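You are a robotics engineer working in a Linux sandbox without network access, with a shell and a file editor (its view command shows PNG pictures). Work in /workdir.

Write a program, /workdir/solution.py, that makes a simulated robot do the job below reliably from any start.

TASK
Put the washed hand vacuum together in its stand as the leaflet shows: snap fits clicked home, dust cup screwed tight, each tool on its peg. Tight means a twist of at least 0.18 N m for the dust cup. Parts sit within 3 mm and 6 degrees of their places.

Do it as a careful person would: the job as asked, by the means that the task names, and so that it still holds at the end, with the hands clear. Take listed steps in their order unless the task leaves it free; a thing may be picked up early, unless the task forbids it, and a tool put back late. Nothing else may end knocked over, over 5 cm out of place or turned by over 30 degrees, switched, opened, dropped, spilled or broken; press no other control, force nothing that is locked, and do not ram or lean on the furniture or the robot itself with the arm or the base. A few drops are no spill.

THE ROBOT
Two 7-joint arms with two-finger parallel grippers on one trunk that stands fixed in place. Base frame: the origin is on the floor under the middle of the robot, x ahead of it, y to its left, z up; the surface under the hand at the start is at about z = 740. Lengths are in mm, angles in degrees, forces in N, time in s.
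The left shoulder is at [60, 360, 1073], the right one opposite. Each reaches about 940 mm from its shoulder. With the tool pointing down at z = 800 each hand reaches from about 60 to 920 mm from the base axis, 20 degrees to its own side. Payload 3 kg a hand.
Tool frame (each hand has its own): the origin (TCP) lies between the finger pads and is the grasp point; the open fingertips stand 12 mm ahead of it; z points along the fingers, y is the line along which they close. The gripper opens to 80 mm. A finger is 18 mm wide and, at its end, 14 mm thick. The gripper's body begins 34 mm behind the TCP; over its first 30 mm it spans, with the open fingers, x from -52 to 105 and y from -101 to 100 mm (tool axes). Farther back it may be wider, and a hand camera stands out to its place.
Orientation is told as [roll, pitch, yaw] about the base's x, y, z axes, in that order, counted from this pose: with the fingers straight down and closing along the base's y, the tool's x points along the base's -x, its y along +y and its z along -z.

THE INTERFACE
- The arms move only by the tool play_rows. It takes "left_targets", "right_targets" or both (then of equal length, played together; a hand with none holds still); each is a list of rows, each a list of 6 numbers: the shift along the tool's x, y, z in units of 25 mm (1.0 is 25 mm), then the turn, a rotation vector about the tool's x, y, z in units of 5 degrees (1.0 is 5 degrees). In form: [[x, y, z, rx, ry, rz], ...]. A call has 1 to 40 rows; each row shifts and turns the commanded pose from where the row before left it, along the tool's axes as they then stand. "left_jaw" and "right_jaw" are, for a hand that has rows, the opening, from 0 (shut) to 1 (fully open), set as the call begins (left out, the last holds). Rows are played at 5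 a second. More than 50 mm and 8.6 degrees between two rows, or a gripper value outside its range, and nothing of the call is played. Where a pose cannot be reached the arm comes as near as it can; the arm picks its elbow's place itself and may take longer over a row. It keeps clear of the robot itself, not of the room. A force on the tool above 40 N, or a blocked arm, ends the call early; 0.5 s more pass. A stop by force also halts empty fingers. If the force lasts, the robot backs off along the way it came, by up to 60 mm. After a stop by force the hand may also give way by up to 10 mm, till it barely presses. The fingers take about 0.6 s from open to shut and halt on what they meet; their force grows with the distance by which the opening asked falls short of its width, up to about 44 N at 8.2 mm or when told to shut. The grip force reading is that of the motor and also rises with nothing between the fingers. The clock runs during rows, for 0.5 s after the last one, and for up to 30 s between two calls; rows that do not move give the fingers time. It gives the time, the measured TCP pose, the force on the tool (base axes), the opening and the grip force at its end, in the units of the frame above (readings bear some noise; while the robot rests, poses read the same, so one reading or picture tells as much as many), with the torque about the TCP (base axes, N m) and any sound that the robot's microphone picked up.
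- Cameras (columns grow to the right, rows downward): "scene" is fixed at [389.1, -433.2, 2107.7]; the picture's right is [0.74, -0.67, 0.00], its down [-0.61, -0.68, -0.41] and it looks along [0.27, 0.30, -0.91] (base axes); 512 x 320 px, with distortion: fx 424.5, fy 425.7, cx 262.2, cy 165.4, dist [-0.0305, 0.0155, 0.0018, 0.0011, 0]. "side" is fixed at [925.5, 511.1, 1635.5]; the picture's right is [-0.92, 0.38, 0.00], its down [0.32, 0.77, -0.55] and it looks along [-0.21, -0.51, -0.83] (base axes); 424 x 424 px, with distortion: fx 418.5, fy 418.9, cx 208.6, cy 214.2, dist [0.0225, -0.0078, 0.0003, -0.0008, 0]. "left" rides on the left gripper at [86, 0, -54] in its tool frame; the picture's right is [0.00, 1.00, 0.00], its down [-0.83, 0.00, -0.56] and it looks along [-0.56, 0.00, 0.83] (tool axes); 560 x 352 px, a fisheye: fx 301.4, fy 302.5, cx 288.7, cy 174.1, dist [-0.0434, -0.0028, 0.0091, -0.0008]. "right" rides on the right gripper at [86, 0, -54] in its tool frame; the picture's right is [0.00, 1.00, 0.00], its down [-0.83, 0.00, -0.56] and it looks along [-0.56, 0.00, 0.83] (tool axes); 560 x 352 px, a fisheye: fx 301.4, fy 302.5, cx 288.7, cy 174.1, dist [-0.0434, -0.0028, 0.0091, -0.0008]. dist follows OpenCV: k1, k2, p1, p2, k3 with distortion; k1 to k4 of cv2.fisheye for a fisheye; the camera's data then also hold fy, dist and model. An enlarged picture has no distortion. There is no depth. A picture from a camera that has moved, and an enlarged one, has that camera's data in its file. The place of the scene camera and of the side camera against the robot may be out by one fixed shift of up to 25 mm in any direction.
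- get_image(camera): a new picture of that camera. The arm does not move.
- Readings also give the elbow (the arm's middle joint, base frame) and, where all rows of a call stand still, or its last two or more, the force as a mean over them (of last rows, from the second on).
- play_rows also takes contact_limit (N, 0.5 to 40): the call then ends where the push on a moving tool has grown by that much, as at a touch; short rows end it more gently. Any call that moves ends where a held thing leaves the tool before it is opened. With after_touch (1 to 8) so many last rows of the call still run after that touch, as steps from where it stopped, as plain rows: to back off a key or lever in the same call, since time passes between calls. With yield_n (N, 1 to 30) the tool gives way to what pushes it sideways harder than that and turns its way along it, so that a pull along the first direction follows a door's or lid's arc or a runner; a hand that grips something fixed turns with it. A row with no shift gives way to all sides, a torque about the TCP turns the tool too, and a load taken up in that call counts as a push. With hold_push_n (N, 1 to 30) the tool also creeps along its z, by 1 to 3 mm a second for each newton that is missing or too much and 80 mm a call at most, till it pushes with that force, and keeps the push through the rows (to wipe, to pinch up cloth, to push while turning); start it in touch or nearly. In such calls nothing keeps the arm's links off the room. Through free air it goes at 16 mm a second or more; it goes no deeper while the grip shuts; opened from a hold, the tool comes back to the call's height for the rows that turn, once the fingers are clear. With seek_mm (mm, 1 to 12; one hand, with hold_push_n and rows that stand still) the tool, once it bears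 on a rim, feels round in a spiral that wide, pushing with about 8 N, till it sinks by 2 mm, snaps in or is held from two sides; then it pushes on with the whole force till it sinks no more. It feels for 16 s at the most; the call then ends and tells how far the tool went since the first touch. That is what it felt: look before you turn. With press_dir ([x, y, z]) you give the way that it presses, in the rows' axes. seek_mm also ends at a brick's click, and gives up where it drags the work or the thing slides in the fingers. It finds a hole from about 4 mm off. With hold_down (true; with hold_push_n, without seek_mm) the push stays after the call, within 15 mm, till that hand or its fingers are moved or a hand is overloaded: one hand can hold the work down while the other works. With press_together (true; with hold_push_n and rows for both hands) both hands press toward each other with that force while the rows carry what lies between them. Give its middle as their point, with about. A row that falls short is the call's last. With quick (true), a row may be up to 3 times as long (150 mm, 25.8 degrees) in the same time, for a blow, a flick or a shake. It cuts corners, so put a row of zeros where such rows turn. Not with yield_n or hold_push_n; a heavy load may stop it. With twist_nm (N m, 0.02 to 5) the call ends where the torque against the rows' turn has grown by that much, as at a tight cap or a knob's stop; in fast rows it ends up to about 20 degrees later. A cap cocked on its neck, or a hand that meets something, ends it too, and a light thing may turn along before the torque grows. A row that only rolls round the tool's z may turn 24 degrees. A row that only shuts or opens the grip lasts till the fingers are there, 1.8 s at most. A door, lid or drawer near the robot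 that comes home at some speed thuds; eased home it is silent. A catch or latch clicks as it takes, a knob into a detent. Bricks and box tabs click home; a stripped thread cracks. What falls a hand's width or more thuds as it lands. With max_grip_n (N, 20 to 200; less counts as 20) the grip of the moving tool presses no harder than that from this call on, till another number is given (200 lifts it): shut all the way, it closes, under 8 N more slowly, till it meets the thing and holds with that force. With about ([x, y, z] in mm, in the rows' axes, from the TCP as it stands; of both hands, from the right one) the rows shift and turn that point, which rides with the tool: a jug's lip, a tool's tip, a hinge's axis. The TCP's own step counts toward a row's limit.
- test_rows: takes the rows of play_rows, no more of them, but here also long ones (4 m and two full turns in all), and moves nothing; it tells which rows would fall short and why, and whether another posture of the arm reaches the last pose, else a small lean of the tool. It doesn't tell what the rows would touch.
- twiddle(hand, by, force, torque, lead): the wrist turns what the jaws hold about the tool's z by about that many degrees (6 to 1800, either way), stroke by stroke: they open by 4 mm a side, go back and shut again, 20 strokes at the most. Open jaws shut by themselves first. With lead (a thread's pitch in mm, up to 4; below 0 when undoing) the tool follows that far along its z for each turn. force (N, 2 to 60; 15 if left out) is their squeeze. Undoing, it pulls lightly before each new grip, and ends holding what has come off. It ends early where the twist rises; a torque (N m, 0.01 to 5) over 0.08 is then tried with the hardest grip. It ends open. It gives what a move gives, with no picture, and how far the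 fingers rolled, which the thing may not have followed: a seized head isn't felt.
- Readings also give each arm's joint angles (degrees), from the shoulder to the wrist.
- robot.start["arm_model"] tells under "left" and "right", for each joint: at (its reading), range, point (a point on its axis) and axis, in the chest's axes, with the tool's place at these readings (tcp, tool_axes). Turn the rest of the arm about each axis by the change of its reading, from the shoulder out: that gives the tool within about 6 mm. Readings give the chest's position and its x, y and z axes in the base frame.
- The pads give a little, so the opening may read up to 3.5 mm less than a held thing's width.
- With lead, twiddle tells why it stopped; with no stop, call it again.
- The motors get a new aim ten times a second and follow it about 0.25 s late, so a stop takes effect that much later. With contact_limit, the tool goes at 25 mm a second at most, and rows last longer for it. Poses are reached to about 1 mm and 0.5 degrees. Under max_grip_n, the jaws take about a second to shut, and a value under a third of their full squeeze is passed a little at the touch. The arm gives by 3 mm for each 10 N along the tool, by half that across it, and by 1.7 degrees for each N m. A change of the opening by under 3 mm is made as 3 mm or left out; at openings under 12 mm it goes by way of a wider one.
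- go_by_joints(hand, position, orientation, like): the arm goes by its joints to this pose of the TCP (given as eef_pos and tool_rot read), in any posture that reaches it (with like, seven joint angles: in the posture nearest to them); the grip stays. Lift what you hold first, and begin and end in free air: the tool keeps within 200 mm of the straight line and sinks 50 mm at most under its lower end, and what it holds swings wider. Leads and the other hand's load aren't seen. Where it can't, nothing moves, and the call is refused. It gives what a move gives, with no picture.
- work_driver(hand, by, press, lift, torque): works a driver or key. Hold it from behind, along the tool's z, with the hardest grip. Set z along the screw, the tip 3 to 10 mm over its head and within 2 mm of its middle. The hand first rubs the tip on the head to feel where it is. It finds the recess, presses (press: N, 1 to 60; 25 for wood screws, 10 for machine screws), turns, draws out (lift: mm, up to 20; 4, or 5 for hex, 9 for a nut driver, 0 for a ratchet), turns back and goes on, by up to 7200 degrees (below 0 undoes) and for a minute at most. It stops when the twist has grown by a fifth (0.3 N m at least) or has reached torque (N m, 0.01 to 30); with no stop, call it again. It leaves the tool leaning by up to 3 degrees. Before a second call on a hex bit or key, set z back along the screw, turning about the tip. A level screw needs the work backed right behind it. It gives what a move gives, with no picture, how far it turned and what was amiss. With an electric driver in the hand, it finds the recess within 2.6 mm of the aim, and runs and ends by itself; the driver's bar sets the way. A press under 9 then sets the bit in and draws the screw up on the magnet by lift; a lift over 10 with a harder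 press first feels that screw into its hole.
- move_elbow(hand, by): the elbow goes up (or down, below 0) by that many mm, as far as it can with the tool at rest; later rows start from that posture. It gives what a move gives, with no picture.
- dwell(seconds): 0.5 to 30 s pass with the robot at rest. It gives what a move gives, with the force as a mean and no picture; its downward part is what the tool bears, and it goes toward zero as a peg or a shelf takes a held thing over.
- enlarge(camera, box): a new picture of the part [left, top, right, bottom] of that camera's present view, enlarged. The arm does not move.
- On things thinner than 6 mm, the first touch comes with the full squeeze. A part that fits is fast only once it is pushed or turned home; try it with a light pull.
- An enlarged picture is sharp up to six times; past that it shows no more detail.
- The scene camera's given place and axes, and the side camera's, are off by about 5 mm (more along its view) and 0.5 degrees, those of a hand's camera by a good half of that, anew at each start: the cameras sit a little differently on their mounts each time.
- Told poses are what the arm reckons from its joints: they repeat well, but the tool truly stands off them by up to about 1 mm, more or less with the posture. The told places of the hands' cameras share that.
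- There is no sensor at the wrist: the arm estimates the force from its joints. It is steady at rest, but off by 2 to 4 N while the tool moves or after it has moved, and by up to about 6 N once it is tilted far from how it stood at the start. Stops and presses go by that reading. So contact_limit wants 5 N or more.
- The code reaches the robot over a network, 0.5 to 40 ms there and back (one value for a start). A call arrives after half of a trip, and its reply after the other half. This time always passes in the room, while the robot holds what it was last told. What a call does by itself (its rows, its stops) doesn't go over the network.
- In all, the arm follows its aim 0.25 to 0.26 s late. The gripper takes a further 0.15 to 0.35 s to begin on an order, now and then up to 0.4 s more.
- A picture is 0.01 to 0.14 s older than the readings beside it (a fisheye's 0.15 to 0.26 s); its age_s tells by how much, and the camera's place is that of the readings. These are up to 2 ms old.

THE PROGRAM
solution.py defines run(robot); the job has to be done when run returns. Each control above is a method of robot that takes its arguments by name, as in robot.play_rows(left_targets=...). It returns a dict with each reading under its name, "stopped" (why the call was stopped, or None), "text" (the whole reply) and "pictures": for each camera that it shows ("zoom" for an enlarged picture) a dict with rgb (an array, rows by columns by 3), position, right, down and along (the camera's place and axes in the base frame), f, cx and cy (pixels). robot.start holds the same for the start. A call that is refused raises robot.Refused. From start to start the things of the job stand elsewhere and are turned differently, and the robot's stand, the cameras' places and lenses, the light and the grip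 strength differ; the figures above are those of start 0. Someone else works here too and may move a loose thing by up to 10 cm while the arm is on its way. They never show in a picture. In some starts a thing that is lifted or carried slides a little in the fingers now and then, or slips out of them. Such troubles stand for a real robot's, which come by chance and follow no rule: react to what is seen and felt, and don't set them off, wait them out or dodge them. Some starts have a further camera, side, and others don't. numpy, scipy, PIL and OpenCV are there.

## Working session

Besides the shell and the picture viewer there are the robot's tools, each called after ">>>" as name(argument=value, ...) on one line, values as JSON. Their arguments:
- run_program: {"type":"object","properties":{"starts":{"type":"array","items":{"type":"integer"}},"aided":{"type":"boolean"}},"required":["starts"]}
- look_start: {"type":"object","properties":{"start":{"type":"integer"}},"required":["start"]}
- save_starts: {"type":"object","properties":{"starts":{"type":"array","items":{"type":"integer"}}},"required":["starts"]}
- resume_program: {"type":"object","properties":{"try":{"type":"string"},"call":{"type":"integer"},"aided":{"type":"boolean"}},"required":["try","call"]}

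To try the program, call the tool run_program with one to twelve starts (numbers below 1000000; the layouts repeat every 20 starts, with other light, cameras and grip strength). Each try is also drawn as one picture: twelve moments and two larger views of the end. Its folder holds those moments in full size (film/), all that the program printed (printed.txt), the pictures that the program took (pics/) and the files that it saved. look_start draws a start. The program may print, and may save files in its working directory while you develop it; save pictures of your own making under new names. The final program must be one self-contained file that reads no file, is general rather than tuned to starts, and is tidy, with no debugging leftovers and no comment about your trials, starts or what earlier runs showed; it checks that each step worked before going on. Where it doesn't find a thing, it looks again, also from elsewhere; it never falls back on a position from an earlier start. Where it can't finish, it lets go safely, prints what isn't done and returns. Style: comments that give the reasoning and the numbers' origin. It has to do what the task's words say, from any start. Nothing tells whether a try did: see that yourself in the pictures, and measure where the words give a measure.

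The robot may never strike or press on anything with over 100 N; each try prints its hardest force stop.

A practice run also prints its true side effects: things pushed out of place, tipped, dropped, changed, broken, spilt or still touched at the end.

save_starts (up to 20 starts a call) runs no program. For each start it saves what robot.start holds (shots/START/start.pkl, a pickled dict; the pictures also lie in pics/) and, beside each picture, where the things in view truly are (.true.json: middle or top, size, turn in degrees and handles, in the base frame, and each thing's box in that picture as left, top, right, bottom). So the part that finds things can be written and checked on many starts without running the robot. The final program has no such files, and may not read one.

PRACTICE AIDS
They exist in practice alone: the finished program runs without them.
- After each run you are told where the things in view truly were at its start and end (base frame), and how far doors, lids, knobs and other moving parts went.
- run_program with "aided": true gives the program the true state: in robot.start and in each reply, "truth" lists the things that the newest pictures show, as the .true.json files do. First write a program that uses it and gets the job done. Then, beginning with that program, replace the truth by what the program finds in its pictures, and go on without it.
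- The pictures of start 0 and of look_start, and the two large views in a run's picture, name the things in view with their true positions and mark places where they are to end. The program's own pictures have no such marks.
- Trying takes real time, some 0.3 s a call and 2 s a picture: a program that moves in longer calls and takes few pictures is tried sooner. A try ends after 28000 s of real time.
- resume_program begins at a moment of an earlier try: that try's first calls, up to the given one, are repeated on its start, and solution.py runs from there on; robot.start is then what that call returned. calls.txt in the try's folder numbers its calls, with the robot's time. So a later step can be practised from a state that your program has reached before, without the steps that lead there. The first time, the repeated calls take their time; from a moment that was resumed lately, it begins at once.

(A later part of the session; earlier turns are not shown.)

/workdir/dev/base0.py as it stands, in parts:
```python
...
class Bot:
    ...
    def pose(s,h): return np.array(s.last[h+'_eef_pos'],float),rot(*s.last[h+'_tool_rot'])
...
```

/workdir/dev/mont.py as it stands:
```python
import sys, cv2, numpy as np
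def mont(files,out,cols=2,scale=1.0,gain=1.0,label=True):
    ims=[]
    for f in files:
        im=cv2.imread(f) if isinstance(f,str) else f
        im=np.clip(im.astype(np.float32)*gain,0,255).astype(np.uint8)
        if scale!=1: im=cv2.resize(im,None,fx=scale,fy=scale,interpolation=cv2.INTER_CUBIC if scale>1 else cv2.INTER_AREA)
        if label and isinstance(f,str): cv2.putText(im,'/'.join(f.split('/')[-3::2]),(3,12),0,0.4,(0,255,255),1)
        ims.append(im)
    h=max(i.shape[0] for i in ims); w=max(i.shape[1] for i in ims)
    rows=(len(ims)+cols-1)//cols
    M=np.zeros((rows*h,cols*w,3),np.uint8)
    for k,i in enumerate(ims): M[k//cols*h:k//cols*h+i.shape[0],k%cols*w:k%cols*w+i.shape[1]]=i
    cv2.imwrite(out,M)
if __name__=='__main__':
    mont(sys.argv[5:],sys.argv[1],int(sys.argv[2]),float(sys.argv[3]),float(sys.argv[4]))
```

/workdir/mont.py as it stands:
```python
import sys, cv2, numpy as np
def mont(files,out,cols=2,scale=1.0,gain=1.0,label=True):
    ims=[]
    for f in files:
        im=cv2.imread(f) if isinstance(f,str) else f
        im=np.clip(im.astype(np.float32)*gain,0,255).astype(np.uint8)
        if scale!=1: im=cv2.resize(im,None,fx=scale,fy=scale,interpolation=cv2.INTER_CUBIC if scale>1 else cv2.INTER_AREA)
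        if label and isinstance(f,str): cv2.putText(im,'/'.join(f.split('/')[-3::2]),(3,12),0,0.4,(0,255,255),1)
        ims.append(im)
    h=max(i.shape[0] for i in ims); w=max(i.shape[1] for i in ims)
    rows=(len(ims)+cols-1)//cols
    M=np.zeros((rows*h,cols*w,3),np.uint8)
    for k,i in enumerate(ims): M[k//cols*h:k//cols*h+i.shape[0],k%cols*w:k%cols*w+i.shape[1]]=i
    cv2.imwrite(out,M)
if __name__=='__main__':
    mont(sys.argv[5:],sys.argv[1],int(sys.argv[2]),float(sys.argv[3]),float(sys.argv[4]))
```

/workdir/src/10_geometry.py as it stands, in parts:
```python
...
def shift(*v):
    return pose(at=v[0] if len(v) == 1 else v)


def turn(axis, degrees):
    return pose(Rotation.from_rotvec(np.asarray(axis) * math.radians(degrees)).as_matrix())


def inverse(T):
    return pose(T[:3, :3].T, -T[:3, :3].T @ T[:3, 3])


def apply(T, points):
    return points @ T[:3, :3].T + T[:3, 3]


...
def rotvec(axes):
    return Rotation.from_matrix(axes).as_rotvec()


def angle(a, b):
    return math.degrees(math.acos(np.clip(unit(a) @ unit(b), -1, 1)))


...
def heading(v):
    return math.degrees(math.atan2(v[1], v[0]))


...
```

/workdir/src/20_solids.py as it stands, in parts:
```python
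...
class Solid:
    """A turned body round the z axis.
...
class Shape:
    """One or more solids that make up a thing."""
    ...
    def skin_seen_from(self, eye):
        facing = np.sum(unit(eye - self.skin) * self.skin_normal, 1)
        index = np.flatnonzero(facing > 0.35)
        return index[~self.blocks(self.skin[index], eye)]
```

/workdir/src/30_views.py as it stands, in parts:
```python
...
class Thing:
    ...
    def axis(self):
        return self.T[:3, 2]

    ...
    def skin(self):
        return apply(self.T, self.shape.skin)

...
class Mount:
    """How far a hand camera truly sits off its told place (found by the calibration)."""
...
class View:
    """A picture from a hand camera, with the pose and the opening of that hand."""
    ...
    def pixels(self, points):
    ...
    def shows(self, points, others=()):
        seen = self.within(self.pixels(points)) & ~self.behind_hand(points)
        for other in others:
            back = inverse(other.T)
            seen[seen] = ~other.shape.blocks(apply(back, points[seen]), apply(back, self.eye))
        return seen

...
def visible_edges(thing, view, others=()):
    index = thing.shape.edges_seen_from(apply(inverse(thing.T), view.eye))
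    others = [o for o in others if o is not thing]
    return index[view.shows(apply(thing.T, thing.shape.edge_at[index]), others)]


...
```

View /workdir/v/a.png

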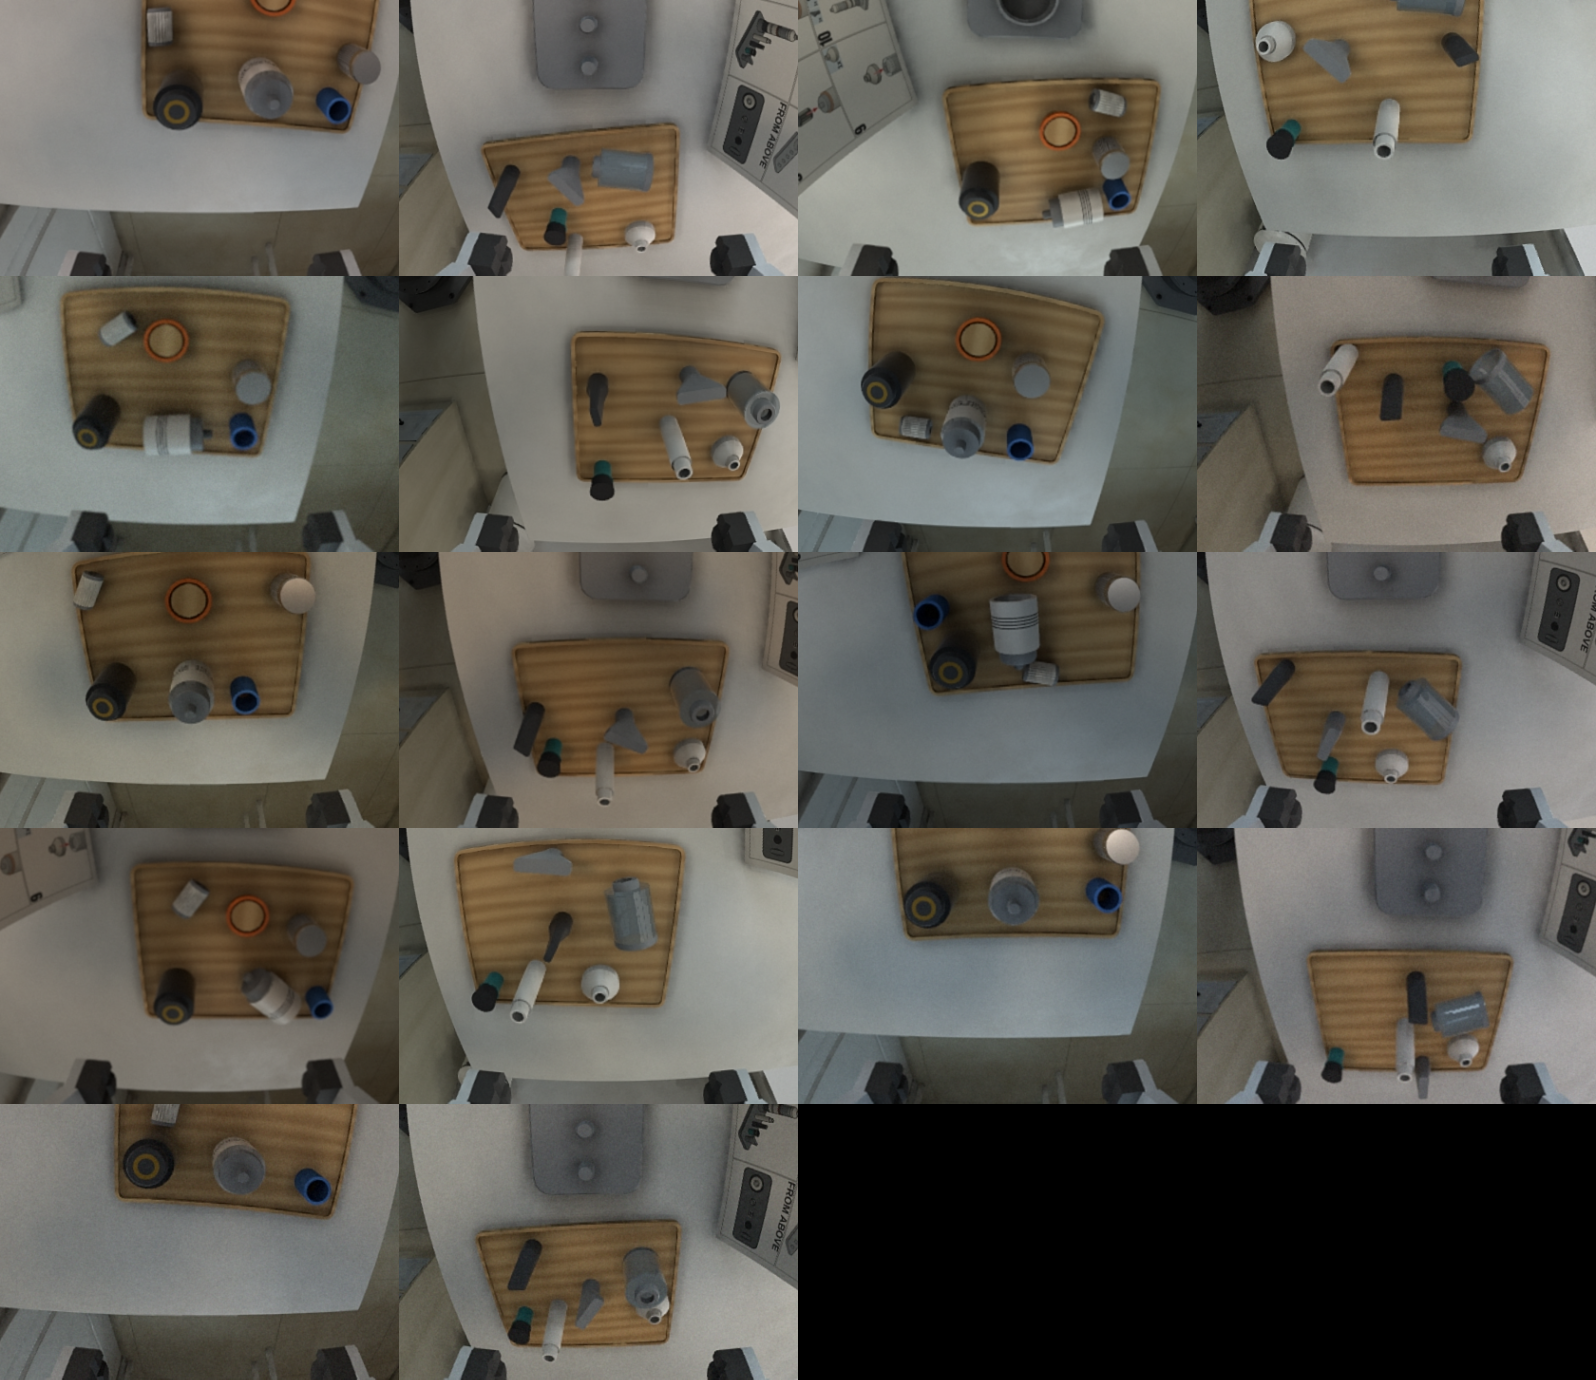

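>>> run_program(starts=[110,111,112,113,114,115,116,117,118,119], aided=true)

```text
start 110: the program ran to its end; ended at 46 s after 28 calls; force stops 0; side effects: none; picture: runs/024_start110/film.png
truly, at the start (base frame, mm): battery pack middle [838.0, 370.0, 780.0], turned -90.0 degrees; sealing ring middle [753.0, 270.0, 760.0], turned -90.0 degrees; foam sleeve middle [658.0, 343.0, 764.0], turned 151.0 degrees; mesh strainer middle [677.0, 262.0, 768.0], turned -128.0 degrees; extension tube middle [702.0, -275.0, 796.0], turned -152.0 degrees; crevice nozzle middle [650.0, -186.0, 788.0], turned 35.0 degrees; dusting brush middle [771.0, -289.0, 772.0], turned -178.0 degrees; mattress nozzle middle [627.0, -263.0, 775.0], turned 118.0 degrees; motor unit middle [758.0, 386.0, 770.0], turned 139.0 degrees; pleated filter middle [820.0, 240.0, 758.0], turned -17.0 degrees; dust cup middle [790.0, -214.0, 770.0], turned -120.0 degrees; nose cone middle [850.0, -294.0, 765.0], turned -81.0 degrees; nozzle tray middle [744.0, -271.0, 745.0], turned -86.0 degrees; vacuum stand middle [778.0, 20.0, 763.0], turned -90.0 degrees; vacuum parts tray middle [753.0, 320.0, 751.0], turned -90.0 degrees
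truly, at the end (base frame, mm): battery pack middle [838.0, 370.0, 780.0], turned -90.0 degrees; sealing ring middle [753.0, 270.0, 760.0], turned -90.0 degrees; foam sleeve middle [658.0, 343.0, 764.0], turned 151.0 degrees; mesh strainer middle [677.0, 262.0, 768.0], turned -128.0 degrees; extension tube middle [702.0, -275.0, 796.0], turned -152.0 degrees; crevice nozzle middle [650.0, -186.0, 788.0], turned 35.0 degrees; dusting brush middle [771.0, -289.0, 772.0], turned -178.0 degrees; mattress nozzle middle [627.0, -263.0, 775.0], turned 118.0 degrees; motor unit middle [758.0, 386.0, 770.0], turned 139.0 degrees; pleated filter middle [820.0, 240.0, 758.0], turned -17.0 degrees; dust cup middle [790.0, -214.0, 770.0], turned -120.0 degrees; nose cone middle [850.0, -294.0, 765.0], turned -81.0 degrees

start 111: the program ran to its end; ended at 46 s after 28 calls; force stops 0; side effects: none; picture: runs/024_start111/film.png
truly, at the start (base frame, mm): battery pack middle [737.0, 225.0, 780.0], turned -88.0 degrees; sealing ring middle [655.0, 123.0, 760.0], turned -88.0 degrees; foam sleeve middle [568.0, 89.0, 764.0], turned 4.0 degrees; mesh strainer middle [564.0, 148.0, 768.0], turned -139.0 degrees; extension tube middle [652.0, -415.0, 796.0], turned 122.0 degrees; crevice nozzle middle [596.0, -356.0, 788.0], turned -122.0 degrees; dusting brush middle [573.0, -426.0, 772.0], turned 75.0 degrees; mattress nozzle middle [538.0, -327.0, 775.0], turned -168.0 degrees; motor unit middle [652.0, 222.0, 787.0], turned -88.0 degrees; pleated filter middle [719.0, 161.0, 758.0], turned 51.0 degrees; dust cup middle [751.0, -385.0, 770.0], turned 72.0 degrees; nose cone middle [736.0, -463.0, 765.0], turned -92.0 degrees; vacuum parts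 tray middle [653.0, 172.0, 751.0], turned -88.0 degrees; vacuum stand middle [678.0, -130.0, 763.0], turned -90.0 degrees; nozzle tray middle [653.0, -410.0, 745.0], turned -92.0 degrees
truly, at the end (base frame, mm): battery pack middle [737.0, 225.0, 780.0], turned -88.0 degrees; sealing ring middle [655.0, 123.0, 760.0], turned -88.0 degrees; foam sleeve middle [568.0, 89.0, 764.0], turned 4.0 degrees; mesh strainer middle [564.0, 148.0, 768.0], turned -139.0 degrees; extension tube middle [652.0, -415.0, 796.0], turned 122.0 degrees; crevice nozzle middle [596.0, -356.0, 788.0], turned -122.0 degrees; dusting brush middle [573.0, -426.0, 772.0], turned 75.0 degrees; mattress nozzle middle [538.0, -327.0, 775.0], turned -168.0 degrees; motor unit middle [652.0, 222.0, 787.0], turned -88.0 degrees; pleated filter middle [719.0, 161.0, 758.0], turned 51.0 degrees; dust cup middle [751.0, -385.0, 770.0], turned 72.0 degrees; nose cone middle [736.0, -463.0, 765.0], turned -92.0 degrees; nozzle tray middle [653.0, -410.0, 745.0], turned -92.0 degrees

start 112: the program ran to its end; ended at 46 s after 28 calls; force stops 0; side effects: none; picture: runs/024_start112/film.png
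truly, at the start (base frame, mm): battery pack middle [745.0, 299.0, 780.0], turned -87.0 degrees; sealing ring middle [653.0, 270.0, 760.0], turned -90.0 degrees; foam sleeve middle [543.0, 378.0, 764.0], turned -30.0 degrees; mesh strainer middle [579.0, 315.0, 768.0], turned -141.0 degrees; extension tube middle [697.0, -277.0, 796.0], turned -121.0 degrees; crevice nozzle middle [586.0, -283.0, 788.0], turned -120.0 degrees; dusting brush middle [502.0, -99.0, 766.0], turned 111.0 degrees; mattress nozzle middle [593.0, -352.0, 775.0], turned 175.0 degrees; motor unit middle [723.0, 371.0, 771.0], turned -108.0 degrees; pleated filter middle [706.0, 261.0, 759.0], turned -35.0 degrees; dust cup middle [748.0, -221.0, 782.0], turned -90.0 degrees; nose cone middle [763.0, -308.0, 765.0], turned 8.0 degrees; vacuum stand middle [678.0, 20.0, 763.0], turned -90.0 degrees; vacuum leaflet middle [946.0, 20.0, 873.0], turned -89.0 degrees; vacuum parts tray middle [653.0, 320.0, 751.0], turned -90.0 degrees; nozzle tray middle [662.0, -270.0, 745.0], turned -90.0 degrees
truly, at the end (base frame, mm): battery pack middle [745.0, 299.0, 780.0], turned -87.0 degrees; sealing ring middle [653.0, 270.0, 760.0], turned -90.0 degrees; foam sleeve middle [543.0, 378.0, 764.0], turned -30.0 degrees; mesh strainer middle [579.0, 315.0, 768.0], turned -141.0 degrees; extension tube middle [697.0, -277.0, 796.0], turned -121.0 degrees; crevice nozzle middle [586.0, -283.0, 788.0], turned -120.0 degrees; dusting brush middle [502.0, -99.0, 766.0], turned 111.0 degrees; mattress nozzle middle [593.0, -352.0, 775.0], turned 175.0 degrees; motor unit middle [723.0, 371.0, 771.0], turned -108.0 degrees; pleated filter middle [706.0, 261.0, 759.0], turned -35.0 degrees; dust cup middle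 [748.0, -221.0, 782.0], turned -90.0 degrees; nose cone middle [763.0, -308.0, 765.0], turned 8.0 degrees; vacuum parts tray middle [653.0, 320.0, 751.0], turned -90.0 degrees; nozzle tray middle [662.0, -270.0, 745.0], turned -90.0 degrees

start 113: the program ran to its end; ended at 46 s after 28 calls; force stops 0; side effects: none; picture: runs/024_start113/film.png
truly, at the start (base frame, mm): battery pack middle [615.0, 385.0, 780.0], turned -27.0 degrees; sealing ring middle [684.0, 247.0, 760.0], turned -106.0 degrees; foam sleeve middle [795.0, 253.0, 764.0], turned -27.0 degrees; mesh strainer middle [622.0, 288.0, 768.0], turned 153.0 degrees; extension tube middle [727.0, -218.0, 796.0], turned -8.0 degrees; crevice nozzle middle [742.0, -342.0, 788.0], turned -110.0 degrees; dusting brush middle [655.0, -287.0, 772.0], turned -73.0 degrees; mattress nozzle middle [620.0, -233.0, 775.0], turned -97.0 degrees; motor unit middle [702.0, 345.0, 770.0], turned -49.0 degrees; pleated filter middle [778.0, 186.0, 758.0], turned -177.0 degrees; dust cup middle [836.0, -281.0, 770.0], turned 162.0 degrees; nose cone middle [682.0, -361.0, 765.0], turned -96.0 degrees; vacuum parts tray middle [697.0, 295.0, 751.0], turned -106.0 degrees; nozzle tray middle [730.0, -310.0, 745.0], turned -90.0 degrees; vacuum stand middle [728.0, -30.0, 763.0], turned -90.0 degrees; vacuum leaflet middle [984.0, -27.0, 873.0], turned -90.0 degrees
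truly, at the end (base frame, mm): battery pack middle [615.0, 385.0, 780.0], turned -27.0 degrees; sealing ring middle [684.0, 247.0, 760.0], turned -106.0 degrees; foam sleeve middle [795.0, 253.0, 764.0], turned -27.0 degrees; mesh strainer middle [622.0, 288.0, 768.0], turned 153.0 degrees; extension tube middle [727.0, -218.0, 796.0], turned -8.0 degrees; crevice nozzle middle [742.0, -342.0, 788.0], turned -110.0 degrees; dusting brush middle [655.0, -287.0, 772.0], turned -73.0 degrees; mattress nozzle middle [620.0, -233.0, 775.0], turned -97.0 degrees; motor unit middle [702.0, 345.0, 770.0], turned -49.0 degrees; pleated filter middle [778.0, 186.0, 758.0], turned -177.0 degrees; dust cup middle [836.0, -281.0, 770.0], turned 162.0 degrees; nose cone middle [682.0, -361.0, 765.0], turned -96.0 degrees; vacuum parts tray middle [697.0, 295.0, 751.0], turned -106.0 degrees

start 114: the program ran to its end; ended at 46 s after 28 calls; force stops 0; side effects: none; picture: runs/024_start114/film.png
truly, at the start (base frame, mm): battery pack middle [848.0, 340.0, 780.0], turned -113.0 degrees; sealing ring middle [748.0, 266.0, 760.0], turned -98.0 degrees; foam sleeve middle [679.0, 377.0, 764.0], turned -98.0 degrees; mesh strainer middle [664.0, 278.0, 768.0], turned -98.0 degrees; extension tube middle [641.0, -256.0, 796.0], turned -69.0 degrees; crevice nozzle middle [651.0, -326.0, 788.0], turned -13.0 degrees; dusting brush middle [708.0, -306.0, 772.0], turned -37.0 degrees; mattress nozzle middle [753.0, -219.0, 775.0], turned -99.0 degrees; motor unit middle [763.0, 364.0, 787.0], turned -98.0 degrees; pleated filter middle [659.0, 332.0, 758.0], turned 71.0 degrees; dust cup middle [837.0, -232.0, 782.0], turned -99.0 degrees; nose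 cone middle [658.0, -173.0, 765.0], turned 163.0 degrees; nozzle tray middle [746.0, -268.0, 745.0], turned -99.0 degrees; vacuum stand middle [778.0, 20.0, 763.0], turned -90.0 degrees; vacuum parts tray middle [756.0, 315.0, 751.0], turned -98.0 degrees
truly, at the end (base frame, mm): battery pack middle [848.0, 340.0, 780.0], turned -113.0 degrees; sealing ring middle [748.0, 266.0, 760.0], turned -98.0 degrees; foam sleeve middle [679.0, 377.0, 764.0], turned -98.0 degrees; mesh strainer middle [664.0, 278.0, 768.0], turned -98.0 degrees; extension tube middle [641.0, -256.0, 796.0], turned -69.0 degrees; crevice nozzle middle [651.0, -326.0, 788.0], turned -13.0 degrees; dusting brush middle [708.0, -306.0, 772.0], turned -37.0 degrees; mattress nozzle middle [753.0, -219.0, 775.0], turned -99.0 degrees; motor unit middle [763.0, 364.0, 787.0], turned -98.0 degrees; pleated filter middle [659.0, 332.0, 758.0], turned 71.0 degrees; dust cup middle [837.0, -232.0, 782.0], turned -99.0 degrees; nose cone middle [658.0, -173.0, 765.0], turned 163.0 degrees

start 115: the program ran to its end; ended at 47 s after 28 calls; force stops 0; side effects: none; picture: runs/024_start115/film.png
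truly, at the start (base frame, mm): battery pack middle [774.0, 433.0, 780.0], turned -81.0 degrees; sealing ring middle [706.0, 320.0, 760.0], turned -81.0 degrees; foam sleeve middle [648.0, 450.0, 764.0], turned -170.0 degrees; mesh strainer middle [582.0, 396.0, 768.0], turned 59.0 degrees; extension tube middle [642.0, -179.0, 796.0], turned 55.0 degrees; crevice nozzle middle [685.0, -235.0, 788.0], turned 140.0 degrees; dusting brush middle [595.0, -311.0, 772.0], turned -179.0 degrees; mattress nozzle middle [600.0, -254.0, 775.0], turned 118.0 degrees; motor unit middle [713.0, 389.0, 770.0], turned -52.0 degrees; pleated filter middle [797.0, 374.0, 758.0], turned 172.0 degrees; dust cup middle [784.0, -177.0, 782.0], turned -84.0 degrees; nose cone middle [799.0, -249.0, 765.0], turned -148.0 degrees; nozzle tray middle [705.0, -235.0, 745.0], turned -84.0 degrees; vacuum parts tray middle [698.0, 369.0, 751.0], turned -81.0 degrees; vacuum stand middle [728.0, 70.0, 763.0], turned -90.0 degrees
truly, at the end (base frame, mm): battery pack middle [774.0, 433.0, 780.0], turned -81.0 degrees; sealing ring middle [706.0, 320.0, 760.0], turned -81.0 degrees; foam sleeve middle [648.0, 450.0, 764.0], turned -170.0 degrees; mesh strainer middle [582.0, 396.0, 768.0], turned 59.0 degrees; extension tube middle [642.0, -179.0, 796.0], turned 55.0 degrees; crevice nozzle middle [685.0, -235.0, 788.0], turned 140.0 degrees; dusting brush middle [595.0, -311.0, 772.0], turned -179.0 degrees; mattress nozzle middle [600.0, -254.0, 775.0], turned 118.0 degrees; motor unit middle [713.0, 389.0, 770.0], turned -52.0 degrees; pleated filter middle [797.0, 374.0, 758.0], turned 172.0 degrees; dust cup middle [784.0, -177.0, 782.0], turned -84.0 degrees; nose cone middle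 [799.0, -249.0, 765.0], turned -148.0 degrees; vacuum parts tray middle [698.0, 369.0, 751.0], turned -81.0 degrees

start 116: the program ran to its end; ended at 46 s after 28 calls; force stops 0; side effects: none; picture: runs/024_start116/film.png
truly, at the start (base frame, mm): battery pack middle [742.0, 368.0, 780.0], turned 175.0 degrees; sealing ring middle [630.0, 279.0, 760.0], turned -96.0 degrees; foam sleeve middle [573.0, 344.0, 764.0], turned -70.0 degrees; mesh strainer middle [541.0, 411.0, 768.0], turned 76.0 degrees; extension tube middle [621.0, -229.0, 796.0], turned -166.0 degrees; crevice nozzle middle [801.0, -174.0, 782.0], turned 137.0 degrees; dusting brush middle [620.0, -333.0, 772.0], turned 64.0 degrees; mattress nozzle middle [555.0, -237.0, 775.0], turned -56.0 degrees; motor unit middle [675.0, 382.0, 770.0], turned -28.0 degrees; pleated filter middle [736.0, 244.0, 758.0], turned -79.0 degrees; dust cup middle [722.0, -257.0, 770.0], turned -124.0 degrees; nose cone middle [696.0, -355.0, 765.0], turned 125.0 degrees; vacuum parts tray middle [635.0, 329.0, 751.0], turned -96.0 degrees; vacuum stand middle [678.0, 20.0, 763.0], turned -90.0 degrees; nozzle tray middle [652.0, -280.0, 745.0], turned -91.0 degrees
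truly, at the end (base frame, mm): battery pack middle [742.0, 368.0, 780.0], turned 175.0 degrees; sealing ring middle [630.0, 279.0, 760.0], turned -96.0 degrees; foam sleeve middle [573.0, 344.0, 764.0], turned -70.0 degrees; mesh strainer middle [541.0, 411.0, 768.0], turned 76.0 degrees; extension tube middle [621.0, -229.0, 796.0], turned -166.0 degrees; crevice nozzle middle [801.0, -174.0, 782.0], turned 137.0 degrees; dusting brush middle [620.0, -333.0, 772.0], turned 64.0 degrees; mattress nozzle middle [555.0, -237.0, 775.0], turned -56.0 degrees; motor unit middle [675.0, 382.0, 770.0], turned -28.0 degrees; pleated filter middle [736.0, 244.0, 758.0], turned -79.0 degrees; dust cup middle [722.0, -257.0, 770.0], turned -124.0 degrees; nose cone middle [696.0, -355.0, 765.0], turned 125.0 degrees; vacuum parts tray middle [635.0, 329.0, 751.0], turned -96.0 degrees; nozzle tray middle [652.0, -280.0, 745.0], turned -91.0 degrees

start 117: the program ran to its end; ended at 48 s after 28 calls; force stops 0; side effects: none; picture: runs/024_start117/film.png
truly, at the start (base frame, mm): battery pack middle [746.0, 303.0, 780.0], turned -152.0 degrees; sealing ring middle [676.0, 173.0, 760.0], turned -86.0 degrees; foam sleeve middle [572.0, 253.0, 764.0], turned -74.0 degrees; mesh strainer middle [573.0, 150.0, 768.0], turned -50.0 degrees; extension tube middle [629.0, -390.0, 796.0], turned -35.0 degrees; crevice nozzle middle [594.0, -331.0, 788.0], turned -157.0 degrees; dusting brush middle [681.0, -471.0, 772.0], turned -155.0 degrees; mattress nozzle middle [551.0, -419.0, 775.0], turned -121.0 degrees; motor unit middle [647.0, 260.0, 770.0], turned -118.0 degrees; pleated filter middle [752.0, 230.0, 758.0], turned 179.0 degrees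; dust cup middle [738.0, -330.0, 782.0], turned -90.0 degrees; nose cone middle [714.0, -407.0, 765.0], turned -99.0 degrees; vacuum stand middle [678.0, -80.0, 763.0], turned -90.0 degrees; vacuum parts tray middle [673.0, 223.0, 751.0], turned -86.0 degrees; nozzle tray middle [653.0, -380.0, 745.0], turned -90.0 degrees
truly, at the end (base frame, mm): battery pack middle [746.0, 303.0, 780.0], turned -152.0 degrees; sealing ring middle [676.0, 173.0, 760.0], turned -86.0 degrees; foam sleeve middle [572.0, 253.0, 764.0], turned -74.0 degrees; mesh strainer middle [573.0, 150.0, 768.0], turned -50.0 degrees; extension tube middle [629.0, -390.0, 796.0], turned -35.0 degrees; crevice nozzle middle [594.0, -331.0, 788.0], turned -157.0 degrees; dusting brush middle [681.0, -471.0, 772.0], turned -155.0 degrees; mattress nozzle middle [551.0, -419.0, 775.0], turned -121.0 degrees; motor unit middle [647.0, 260.0, 770.0], turned -118.0 degrees; pleated filter middle [752.0, 230.0, 758.0], turned 179.0 degrees; dust cup middle [738.0, -330.0, 782.0], turned -90.0 degrees; nose cone middle [714.0, -407.0, 765.0], turned -99.0 degrees; nozzle tray middle [653.0, -380.0, 745.0], turned -90.0 degrees

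start 118: the program ran to its end; ended at 47 s after 28 calls; force stops 0; side effects: none; picture: runs/024_start118/film.png
truly, at the start (base frame, mm): battery pack middle [798.0, 292.0, 780.0], turned -98.0 degrees; sealing ring middle [700.0, 205.0, 760.0], turned -98.0 degrees; foam sleeve middle [629.0, 280.0, 764.0], turned 157.0 degrees; mesh strainer middle [616.0, 217.0, 768.0], turned -98.0 degrees; extension tube middle [720.0, -250.0, 796.0], turned 93.0 degrees; crevice nozzle middle [582.0, -232.0, 782.0], turned 22.0 degrees; dusting brush middle [672.0, -420.0, 772.0], turned -74.0 degrees; mattress nozzle middle [635.0, -329.0, 775.0], turned -10.0 degrees; motor unit middle [717.0, 330.0, 770.0], turned 4.0 degrees; pleated filter middle [817.0, 200.0, 758.0], turned 69.0 degrees; dust cup middle [800.0, -270.0, 770.0], turned 88.0 degrees; nose cone middle [813.0, -417.0, 765.0], turned -20.0 degrees; vacuum parts tray middle [707.0, 255.0, 751.0], turned -98.0 degrees; vacuum stand middle [728.0, -30.0, 763.0], turned -90.0 degrees; nozzle tray middle [727.0, -342.0, 745.0], turned -90.0 degrees
truly, at the end (base frame, mm): battery pack middle [798.0, 292.0, 780.0], turned -98.0 degrees; sealing ring middle [700.0, 205.0, 760.0], turned -98.0 degrees; foam sleeve middle [629.0, 280.0, 764.0], turned 157.0 degrees; mesh strainer middle [616.0, 217.0, 768.0], turned -98.0 degrees; extension tube middle [720.0, -250.0, 796.0], turned 93.0 degrees; crevice nozzle middle [582.0, -232.0, 782.0], turned 22.0 degrees; dusting brush middle [672.0, -420.0, 772.0], turned -74.0 degrees; mattress nozzle middle [635.0, -329.0, 775.0], turned -10.0 degrees; motor unit middle [717.0, 330.0, 770.0], turned 4.0 degrees; pleated filter middle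 [817.0, 200.0, 758.0], turned 69.0 degrees; dust cup middle [800.0, -270.0, 770.0], turned 88.0 degrees; nose cone middle [813.0, -417.0, 765.0], turned -20.0 degrees; nozzle tray middle [727.0, -342.0, 745.0], turned -90.0 degrees

start 119: the program ran to its end; ended at 47 s after 28 calls; force stops 0; side effects: none; picture: runs/024_start119/film.png
truly, at the start (base frame, mm): battery pack middle [788.0, 380.0, 780.0], turned 0.0 degrees; sealing ring middle [703.0, 270.0, 760.0], turned -90.0 degrees; foam sleeve middle [640.0, 408.0, 764.0], turned 8.0 degrees; mesh strainer middle [630.0, 313.0, 768.0], turned 103.0 degrees; extension tube middle [674.0, -290.0, 796.0], turned -120.0 degrees; crevice nozzle middle [731.0, -273.0, 788.0], turned -134.0 degrees; dusting brush middle [625.0, -367.0, 772.0], turned 15.0 degrees; mattress nozzle middle [613.0, -302.0, 775.0], turned -121.0 degrees; motor unit middle [714.0, 370.0, 770.0], turned 108.0 degrees; pleated filter middle [773.0, 278.0, 758.0], turned 163.0 degrees; dust cup middle [674.0, -203.0, 770.0], turned -68.0 degrees; nose cone middle [787.0, -335.0, 765.0], turned -94.0 degrees; vacuum parts tray middle [703.0, 320.0, 751.0], turned -90.0 degrees; nozzle tray middle [705.0, -280.0, 745.0], turned -94.0 degrees; vacuum stand middle [728.0, 20.0, 763.0], turned -90.0 degrees
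truly, at the end (base frame, mm): battery pack middle [788.0, 380.0, 780.0], turned 0.0 degrees; sealing ring middle [703.0, 270.0, 760.0], turned -90.0 degrees; foam sleeve middle [640.0, 408.0, 764.0], turned 8.0 degrees; mesh strainer middle [630.0, 313.0, 768.0], turned 103.0 degrees; extension tube middle [674.0, -290.0, 796.0], turned -120.0 degrees; crevice nozzle middle [731.0, -273.0, 788.0], turned -134.0 degrees; dusting brush middle [625.0, -367.0, 772.0], turned 15.0 degrees; mattress nozzle middle [613.0, -302.0, 775.0], turned -121.0 degrees; motor unit middle [714.0, 370.0, 770.0], turned 108.0 degrees; pleated filter middle [773.0, 278.0, 758.0], turned 163.0 degrees; dust cup middle [674.0, -203.0, 770.0], turned -68.0 degrees; nose cone middle [787.0, -335.0, 765.0], turned -94.0 degrees; vacuum parts tray middle [703.0, 320.0, 751.0], turned -90.0 degrees; nozzle tray middle [705.0, -280.0, 745.0], turned -94.0 degrees
```

```bash
cd /workdir; cat > src/25_catalogue.py <<'E'
# Outlines as (radius, height, paint), measured in enlarged pictures of the parts. Each part stands
# as it does in the finished vacuum, with its foot at height 0.
SOCKET_X = -95                                                      # along the stand, from its middle
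PEG_X = dict(tube=-25, crevice=20, brush=65, mattress=110)          # the leaflet's view from above
TOOL_BORE = [(0, 22, "hole"), (9.5, 22, "hole")]
OUTLINES = dict(
    battery=[(0, 0, "black"), (23, 0, "black"), (24.4, 1.4, "black"), (24.4, 58, "black"), (18.9, 58, "black"),
             (18.9, 66, "black"), (17.5, 68, "black"), (12, 68, "gold"), (8, 68, "black"), (0, 68, "black")],
    motor=[(0, 12, "hole"), (19.2, 12, "hole"), (19.2, 2, "hole"), (20.3, 0, "white"), (24.4, 0, "white"),
           (24.4, 17.5, "striped"), (24.4, 27.5, "white"), (24.4, 55, "white"), (20, 55, "grey"), (20, 69.4, "grey"),
           (19.6, 70, "grey"), (6, 70, "grey"), (6, 78.7, "grey"), (4.5, 82, "grey"), (0, 82, "grey")],
    ring=[(20.8, 0, "orange"), (24.4, 0, "orange"), (24.4, 5, "orange"), (20.8, 5, "orange")],
    filter=[(0, 14, "hole"), (6.1, 14, "hole"), (6.1, 2, "hole"), (7.4, 0, "grey"), (12.6, 0, "grey"),
            (12.6, 4.2, "paper"), (12.6, 36, "grey"), (12.6, 38.4, "grey"), (11.5, 40, "grey"), (0, 40, "grey")],
    foam=[(13, 0, "blue"), (16.3, 0, "blue"), (16.3, 36, "blue"), (13, 36, "blue")],
    strainer=[(0, 42, "hole"), (17.5, 42, "hole"), (17.5, 0, "steel"), (19.4, 0, "steel"), (19.4, 42.6, "steel"),
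              (18.4, 45, "steel"), (0, 45, "steel")],
    cup=[(21.5, 0, "slate"), (24.5, 0, "slate"), (24.5, 7, "glass"), (24.5, 62.3, "glass"), (13.8, 62.3, "grey"),
         (13.8, 70.3, "grey"), (12.5, 72, "grey"), (7.8, 72, "slate"), (7.8, 60, "glass"), (21.5, 60, "glass")],
    cone=[(16, 0, "white"), (24.5, 0, "white"), (24.5, 12, "white"), (10.8, 29, "white"), (9, 29, "white"),
          (9, 38, "white"), (6.4, 38, "hole"), (6.4, 11, "hole"), (14.5, 11, "hole")],
    tube=[(10, 0, "white"), (12.5, 0, "white"), (12.5, 24, "white"), (11.5, 85, "white"), (9, 85, "white"),
          (9, 100, "white"), (6.3, 100, "hole"), (6.3, 22, "hole"), (9.5, 22, "hole")],
    crevice=TOOL_BORE + [(10, 0, "black"), (12.4, 0, "black"), (12.4, 24, "black"), (4.7, 40, "black", 6.8, 1.2),
                         (3.1, 85, "black", 7.3, 0.9), (0, 85, "black")],
    brush=TOOL_BORE + [(10, 0, "teal"), (12.4, 0, "teal"), (12.4, 24, "teal"), (14.9, 32, "teal"), (13.5, 32, "black"),
                       (16.4, 52, "black"), (0, 52, "black")],
    mattress=TOOL_BORE + [(10, 0, "grey"), (12.4, 0, "grey"), (12.4, 24, "grey"), (4.3, 52, "grey", 2.7, 23),
                          (4.3, 58, "grey", 2.7, 23), (0, 58, "grey")],
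    boss=[(0, 0, "wood"), (21.5, 0, "wood"), (21.5, 12, "wood"), (20.4, 12, "wood"), (18, 16, "wood"), (0, 16, "wood")])
PLATE = [(0, 0, "grey"), (20, 0, "grey", 120, 40), (20, 18, "grey", 120, 40), (18, 20, "grey", 120, 40), (0, 20, "grey")]
SOCKET = [(25.3, 20, "grey"), (31.4, 20, "grey"), (29.5, 46, "grey"), (26.9, 46, "slate")]
PEG = [(0, 20, "grey"), (9, 20, "grey"), (9, 36.5, "grey"), (7, 41, "grey"), (0, 41, "grey")]
TRAY = [(0, 0, "wood"), (10, 0, "wood", 100, 125), (10, 10, "wood", 100, 125), (5, 10, "wood", 100, 125),
        (5, 6, "wood", 100, 125), (0, 6, "wood")]

SHAPES = {name: Shape(Solid(outline)) for name, outline in OUTLINES.items()}
SHAPES["tray"] = Shape(Solid(TRAY, spacing=4))
SHAPES["stand"] = Shape(Solid(PLATE, spacing=3), Solid(SOCKET, (SOCKET_X, 0, 0)),
                        *(Solid(PEG, (x, 0, 0)) for x in PEG_X.values()))
E
cat > dev/defs.py <<'E'
import sys,pickle,time,glob; sys.path.insert(0,'dev')
from mont import mont
PAINT_NAMES=['black','gold','white','striped','grey','orange','blue','steel','paper','glass','teal','hole','wood','slate']
for f in ['10_geometry','20_solids','25_catalogue','30_views']: exec(open('src/%s.py'%f).read())
MOUNT_SLACK=np.array([3,3,3,.008,.008,.008])
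BODY_BOXES=np.array([[[-22,-101,-108],[22,101,-34]]],float)
def finger_boxes(w):
    one=np.array([[[-9,0,-6.5],[9,14,12]],[[-10.5,6,-22],[10.5,22,-6]],[[-11.5,9,-34],[11.5,26,-22]]],float)+[0,w/2,0]
    o=one*[1,-1,1]; return np.concatenate([one,np.stack([o.min(1),o.max(1)],1)])
NAMES={'battery pack':'battery','motor unit':'motor','sealing ring':'ring','pleated filter':'filter','foam sleeve':'foam','mesh strainer':'strainer','dust cup':'cup','nose cone':'cone','extension tube':'tube','crevice nozzle':'crevice','dusting brush':'brush','mattress nozzle':'mattress','vacuum stand':'stand','vacuum parts tray':'tray','nozzle tray':'tray'}
def draw(view,things,others=(),gain=1.0,col=(0,255,0),im=None,r=7):
    if im is None: im=(255*(view.rgb[...,::-1]/255.)**.8).astype(np.uint8).copy()
    for t in things:
        i=visible_edges(t,view,[*things,*others])
        for u,v in view.pixels(apply(t.T,t.shape.edge_at[i])): cv2.circle(im,(int(round(u*16)),int(round(v*16))),r,col,-1,cv2.LINE_AA,4)
    return im
def load(s):
    T,out,st=pickle.load(open(glob.glob('runs/02[34]_start%d/views.pkl'%s)[0],'rb')); M={'left':Mount(),'right':Mount()}
    return T,[View(p,M[h],pose(pr[1],pr[0]),w) for n,h,p,pr,w in out],M,st
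E
cat > dev/s3.py <<'E'
exec(open('dev/defs.py').read())
G={}
for s in range(100,120):
    t0=time.time()
    T,V,M,st=load(s); th={}; ly=[]
    for n,t in T.items():
        if n not in NAMES: continue
        k=NAMES[n]
        if t['tilt']<45: th[n if k=='tray' else k]=Thing(k,shift(t['centre'][0],t['centre'][1],t['foot_top_z'][0])@turn(Z,t['yaw']))
        else: ly.append((k,t))
    for h in M:
        vs=[v for v in V if v.mount is M[h]]
        f=fit(list(th.values()),vs,[(.4,.4,.2,.01,.01,.4)]*len(th),reaches=(6,4,2.5,1.5),mount=M[h])
    for k,t in ly:
        vs=sorted(V,key=lambda v:np.linalg.norm(v.eye-t['centre'])+1000*(not v.shows(np.array([t['centre']]))[0]))[:4]
        best=[]
        for a in list(np.arange(-45,46,15)+t['yaw'])+[t['yaw']+180]:
            x=Thing(k,shift(*t['centre'])@turn(Z,a)@turn(Y,90)@shift(-SHAPES[k].middle)); best.append((fit([x],vs,[(1,1,1,3,3,15)],th.values(),reaches=(5,3,1.5))[0],a,x))
        th[k]=max(best)[2]; print('   ',k,round(max(best)[0],2),round(heading(th[k].axis)),t['yaw'],th[k].axis[2].round(2),end='')
    print('\n',s,th['stand'].T[:2,3].round(),[(M[h].T[:3,3].round(1).tolist(),np.degrees(rotvec(M[h].T[:3,:3])).round(2).tolist()) for h in M],round(time.time()-t0))
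    G[s]=({k:(t.name,t.T) for k,t in th.items()},{h:M[h].T for h in M})
pickle.dump(G,open('dev/G.pkl','wb'))
E
python dev/s3.py
```

```text
    motor 0.39 150 150.0 -0.02    filter 0.44 174 -5.0 -0.01    cup 0.11 87 98.0 0.01
 100 [777. -29.] [([-0.8, 0.6, -8.6], [0.23, 0.12, 0.08]), ([1.3, 0.8, -0.9], [0.07, -0.03, 0.27])] 12
    filter 0.45 -91 -119.0 -0.02    cup 0.18 -8 -38.0 -0.02
 101 [ 677. -131.] [([-0.7, -3.7, -0.9], [-0.1, 0.14, 0.01]), ([-1.1, 2.7, 0.8], [0.1, -0.31, -0.23])] 11
    motor 0.35 14 -4.0 -0.02    filter 0.37 -11 174.0 0.01    cup 0.12 -12 -63.0 0.12
 102 [678.  71.] [([2.0, 0.3, 3.7], [0.16, 0.19, -0.2]), ([4.2, -3.9, -4.5], [-0.14, -0.26, -0.2])] 10
    motor 0.3 -178 -178.0 -0.05    filter 0.3 -150 27.0 -0.06
 103 [778. -29.] [([0.4, 0.5, -7.8], [-0.42, -0.07, -0.14]), ([-2.7, 0.2, -1.8], [-0.25, -0.07, 0.17])] 9
    filter 0.37 170 -9.0 -0.01    cup 0.11 -112 -132.0 0.15
 104 [778. -29.] [([0.0, -1.3, -2.9], [-0.11, 0.5, -0.55]), ([-0.2, 0.4, -4.3], [0.3, 0.21, -0.07])] 9
    filter 0.4 -118 62.0 -0.01
 105 [727. -79.] [([0.9, 0.6, -2.0], [-0.1, 0.01, 0.24]), ([-1.8, -0.5, -1.9], [-0.09, -0.24, 0.2])] 9
    motor 0.12 18 5.0 0.01    filter 0.16 -153 -100.0 0.12    cup 0.13 -57 -106.0 0.2
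 106 [678. -80.] [([0.8, 0.3, -6.9], [-0.06, 0.04, 0.34]), ([2.8, 1.8, -0.8], [0.24, -0.01, -0.09])] 11
    motor 0.3 -40 -40.0 -0.03    filter 0.29 -127 50.0 -0.01    cup 0.17 -77 -127.0 -0.02
 107 [678.  21.] [([-0.0, 1.6, -11.0], [-0.35, -0.09, 0.25]), ([1.2, -1.9, -1.1], [-0.27, -0.04, 0.13])] 9
    filter 0.36 -134 47.0 0.0    cup 0.32 -162 18.0 -0.01
 108 [ 728. -130.] [([0.9, 3.3, -4.8], [0.12, 0.02, 0.2]), ([2.4, 2.8, 1.3], [0.01, 0.0, 0.03])] 7
    filter 0.4 -105 -101.0 0.0
 109 [ 678. -130.] [([-0.5, 0.2, 1.7], [0.09, 0.04, 0.04]), ([0.6, -0.6, 3.7], [0.01, 0.05, -0.15])] 11
    motor 0.35 139 139.0 -0.03    filter 0.41 164 -17.0 -0.02    cup 0.19 -164 -120.0 0.02
 110 [779.  21.] [([-1.0, 0.2, -6.1], [-0.26, 0.16, -0.08]), ([2.4, 2.5, 4.4], [0.0, -0.07, -0.05])] 9
    filter 0.34 -130 51.0 0.0    cup 0.3 -109 72.0 -0.01
 111 [ 677. -129.] [([2.5, -0.8, -7.5], [-0.21, -0.14, -0.04]), ([-1.0, 2.3, -2.8], [0.41, -0.25, -0.02])] 10
    motor 0.12 71 -108.0 -0.04    filter 0.14 -45 -35.0 -0.01
 112 [678.  20.] [([2.7, -0.9, -0.6], [-0.41, 0.03, -0.0]), ([3.1, 2.1, 2.4], [0.13, 0.09, 0.02])] 8
    motor 0.4 -48 -49.0 -0.02    filter 0.44 -150 -177.0 -0.02    cup 0.15 115 162.0 0.19
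 113 [728. -31.] [([-1.7, -0.8, 0.6], [0.12, 0.06, -0.0]), ([-0.8, 1.3, 3.9], [-0.08, 0.0, 0.05])] 13
    filter 0.38 73 71.0 0.03
 114 [778.  20.] [([-0.4, 0.5, 2.7], [-0.19, 0.2, -0.18]), ([0.0, 2.2, 4.8], [-0.16, 0.12, -0.02])] 9
    motor 0.36 -51 -52.0 -0.02    filter 0.38 -166 172.0 -0.02
 115 [728.  71.] [([4.4, 4.5, -5.2], [-0.51, 0.1, -0.06]), ([1.4, -0.8, -4.4], [-0.07, 0.03, 0.03])] 12
    motor 0.35 -28 -28.0 -0.01    filter 0.15 -121 -79.0 0.03    cup 0.17 -106 -124.0 0.03
 116 [678.  21.] [([2.5, 2.3, -4.2], [0.11, -0.15, -0.1]), ([2.4, 0.3, 0.3], [-0.28, -0.17, 0.12])] 15
    motor 0.48 -119 -118.0 -0.02    filter 0.43 179 179.0 -0.02
 117 [679. -80.] [([-0.7, 2.3, -0.5], [-0.09, -0.05, -0.44]), ([-0.3, -3.4, -2.9], [-0.03, -0.1, 0.02])] 14
    motor 0.33 5 4.0 -0.01    filter 0.39 -109 69.0 -0.01    cup 0.12 -86 88.0 -0.01
 118 [729. -30.] [([3.9, 3.7, -1.8], [-0.04, 0.01, -0.22]), ([-1.0, -0.7, 0.5], [-0.2, -0.04, 0.13])] 14
    motor 0.34 108 108.0 -0.02    filter 0.37 163 163.0 -0.03    cup 0.14 -15 -68.0 0.1
 119 [729.  21.] [([2.7, 1.4, -5.1], [-0.34, 0.04, -0.06]), ([1.9, 1.3, -2.9], [0.2, 0.32, -0.22])] 9
```

```bash
cd /workdir; cat > dev/s4.py <<'E'
exec(open('dev/defs.py').read())
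G=pickle.load(open('dev/G.pkl','rb'))
def cues(view):
    grid=np.stack(np.meshgrid(np.arange(480,900,15.),np.arange(-600,600,15.),[740.]),-1).reshape(-1,3)
    uv=view.pixels(grid[view.shows(grid)]).round().astype(int)
    tone=np.log(cv2.GaussianBlur(view.rgb.astype(np.float32),(0,0),1.0)+10)
    f=np.dstack([tone.mean(2),tone[...,0]-tone[...,1],tone[...,2]-tone[...,1]])
    s=f[uv[:,1],uv[:,0]]
    s=s[s[:,1]-s[:,2]<0.35]
    s=s[s[:,0]>np.percentile(s[:,0],40)]
    return f-np.median(s,0),np.median(s,0)
D={}; refs=[]
for s in range(100,120):
    T,V,M,st=load(s); th=[Thing(*v) for v in G[s][0].values()]
    for h in M: M[h].T=G[s][1][h]
    for v in V:
        f,ref=cues(v); refs.append(ref)
        for t in th:
            if t.name in('cup','motor') and t.axis[2]<.5: continue
            if angle(v.eye-t.centre,Z)>50: continue
            i=t.shape.skin_seen_from(apply(inverse(t.T),v.eye))[:120]
            P=apply(t.T,t.shape.skin[i]); ok=v.shows(P,[o for o in th if o is not t and np.linalg.norm(o.centre-t.centre)<200])
            uv=v.pixels(P[ok]).round().astype(int)
            for p,x in zip(t.shape.skin_paint[i][ok],f[uv[:,1],uv[:,0]]): D.setdefault((PAINT_NAMES[p],t.name),[]).append(x)
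print(np.percentile(refs,[0,5,50,95,100],axis=0).round(2))
for k in sorted(D):
    x=np.array(D[k]); q=np.percentile(x,[10,50,90],axis=0)
    print(k,len(x),q[1].round(2),((q[2]-q[0])/2.56).round(2))
E
time python dev/s4.py
```

```text
[[ 4.69 -0.08 -0.13]
 [ 4.82 -0.05 -0.09]
 [ 4.96 -0.   -0.03]
 [ 5.09  0.06  0.01]
 [ 5.18  0.07  0.03]]
('black', 'battery') 8398 [-1.25  0.03 -0.01] [0.32 0.08 0.11]
('black', 'brush') 6982 [-1.33  0.    0.04] [0.14 0.04 0.05]
('black', 'crevice') 10184 [-1.2   0.02  0.01] [0.24 0.06 0.07]
('blue', 'foam') 10674 [-1.08 -0.36  0.43] [0.55 0.15 0.11]
('glass', 'cup') 2575 [-0.61 -0.03  0.02] [0.17 0.04 0.05]
('gold', 'battery') 896 [-0.74  0.15 -0.4 ] [0.26 0.04 0.12]
('grey', 'cup') 427 [-0.47 -0.03  0.05] [0.14 0.02 0.02]
('grey', 'filter') 3676 [-0.78  0.06 -0.05] [0.37 0.07 0.09]
('grey', 'mattress') 11019 [-0.45 -0.01  0.03] [0.19 0.04 0.04]
('grey', 'motor') 2201 [-0.53 -0.02  0.04] [0.15 0.03 0.03]
('grey', 'stand') 13156 [-0.5  -0.02  0.04] [0.16 0.02 0.02]
('hole', 'cone') 741 [-0.74  0.01 -0.01] [0.42 0.02 0.02]
('hole', 'filter') 88 [-0.92  0.03 -0.04] [0.42 0.08 0.12]
('hole', 'tube') 694 [-1.   -0.01  0.  ] [0.42 0.03 0.02]
('orange', 'ring') 13322 [-0.79  0.55 -0.52] [0.2  0.08 0.09]
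('paper', 'filter') 8822 [-0.19  0.02 -0.02] [0.16 0.04 0.03]
('slate', 'cup') 405 [-0.9  -0.01  0.03] [0.21 0.07 0.09]
('slate', 'stand') 442 [-1.14 -0.03  0.05] [0.26 0.04 0.03]
('steel', 'strainer') 11848 [-0.46  0.03 -0.01] [0.38 0.07 0.07]
('striped', 'motor') 261 [-0.57  0.05 -0.05] [0.22 0.07 0.06]
('teal', 'brush') 2128 [-1.08 -0.48 -0.01] [0.18 0.22 0.06]
('white', 'cone') 7927 [-0.17  0.02 -0.01] [0.23 0.03 0.03]
('white', 'motor') 1707 [-0.4   0.03 -0.02] [0.25 0.07 0.06]
('white', 'tube') 8282 [-0.21  0.01 -0.01] [0.22 0.04 0.04]
('wood', 'tray') 18256 [-0.48  0.2  -0.31] [0.16 0.03 0.05]
real	0m9.913s
user	0m9.118s
sys	0m0.202s
```

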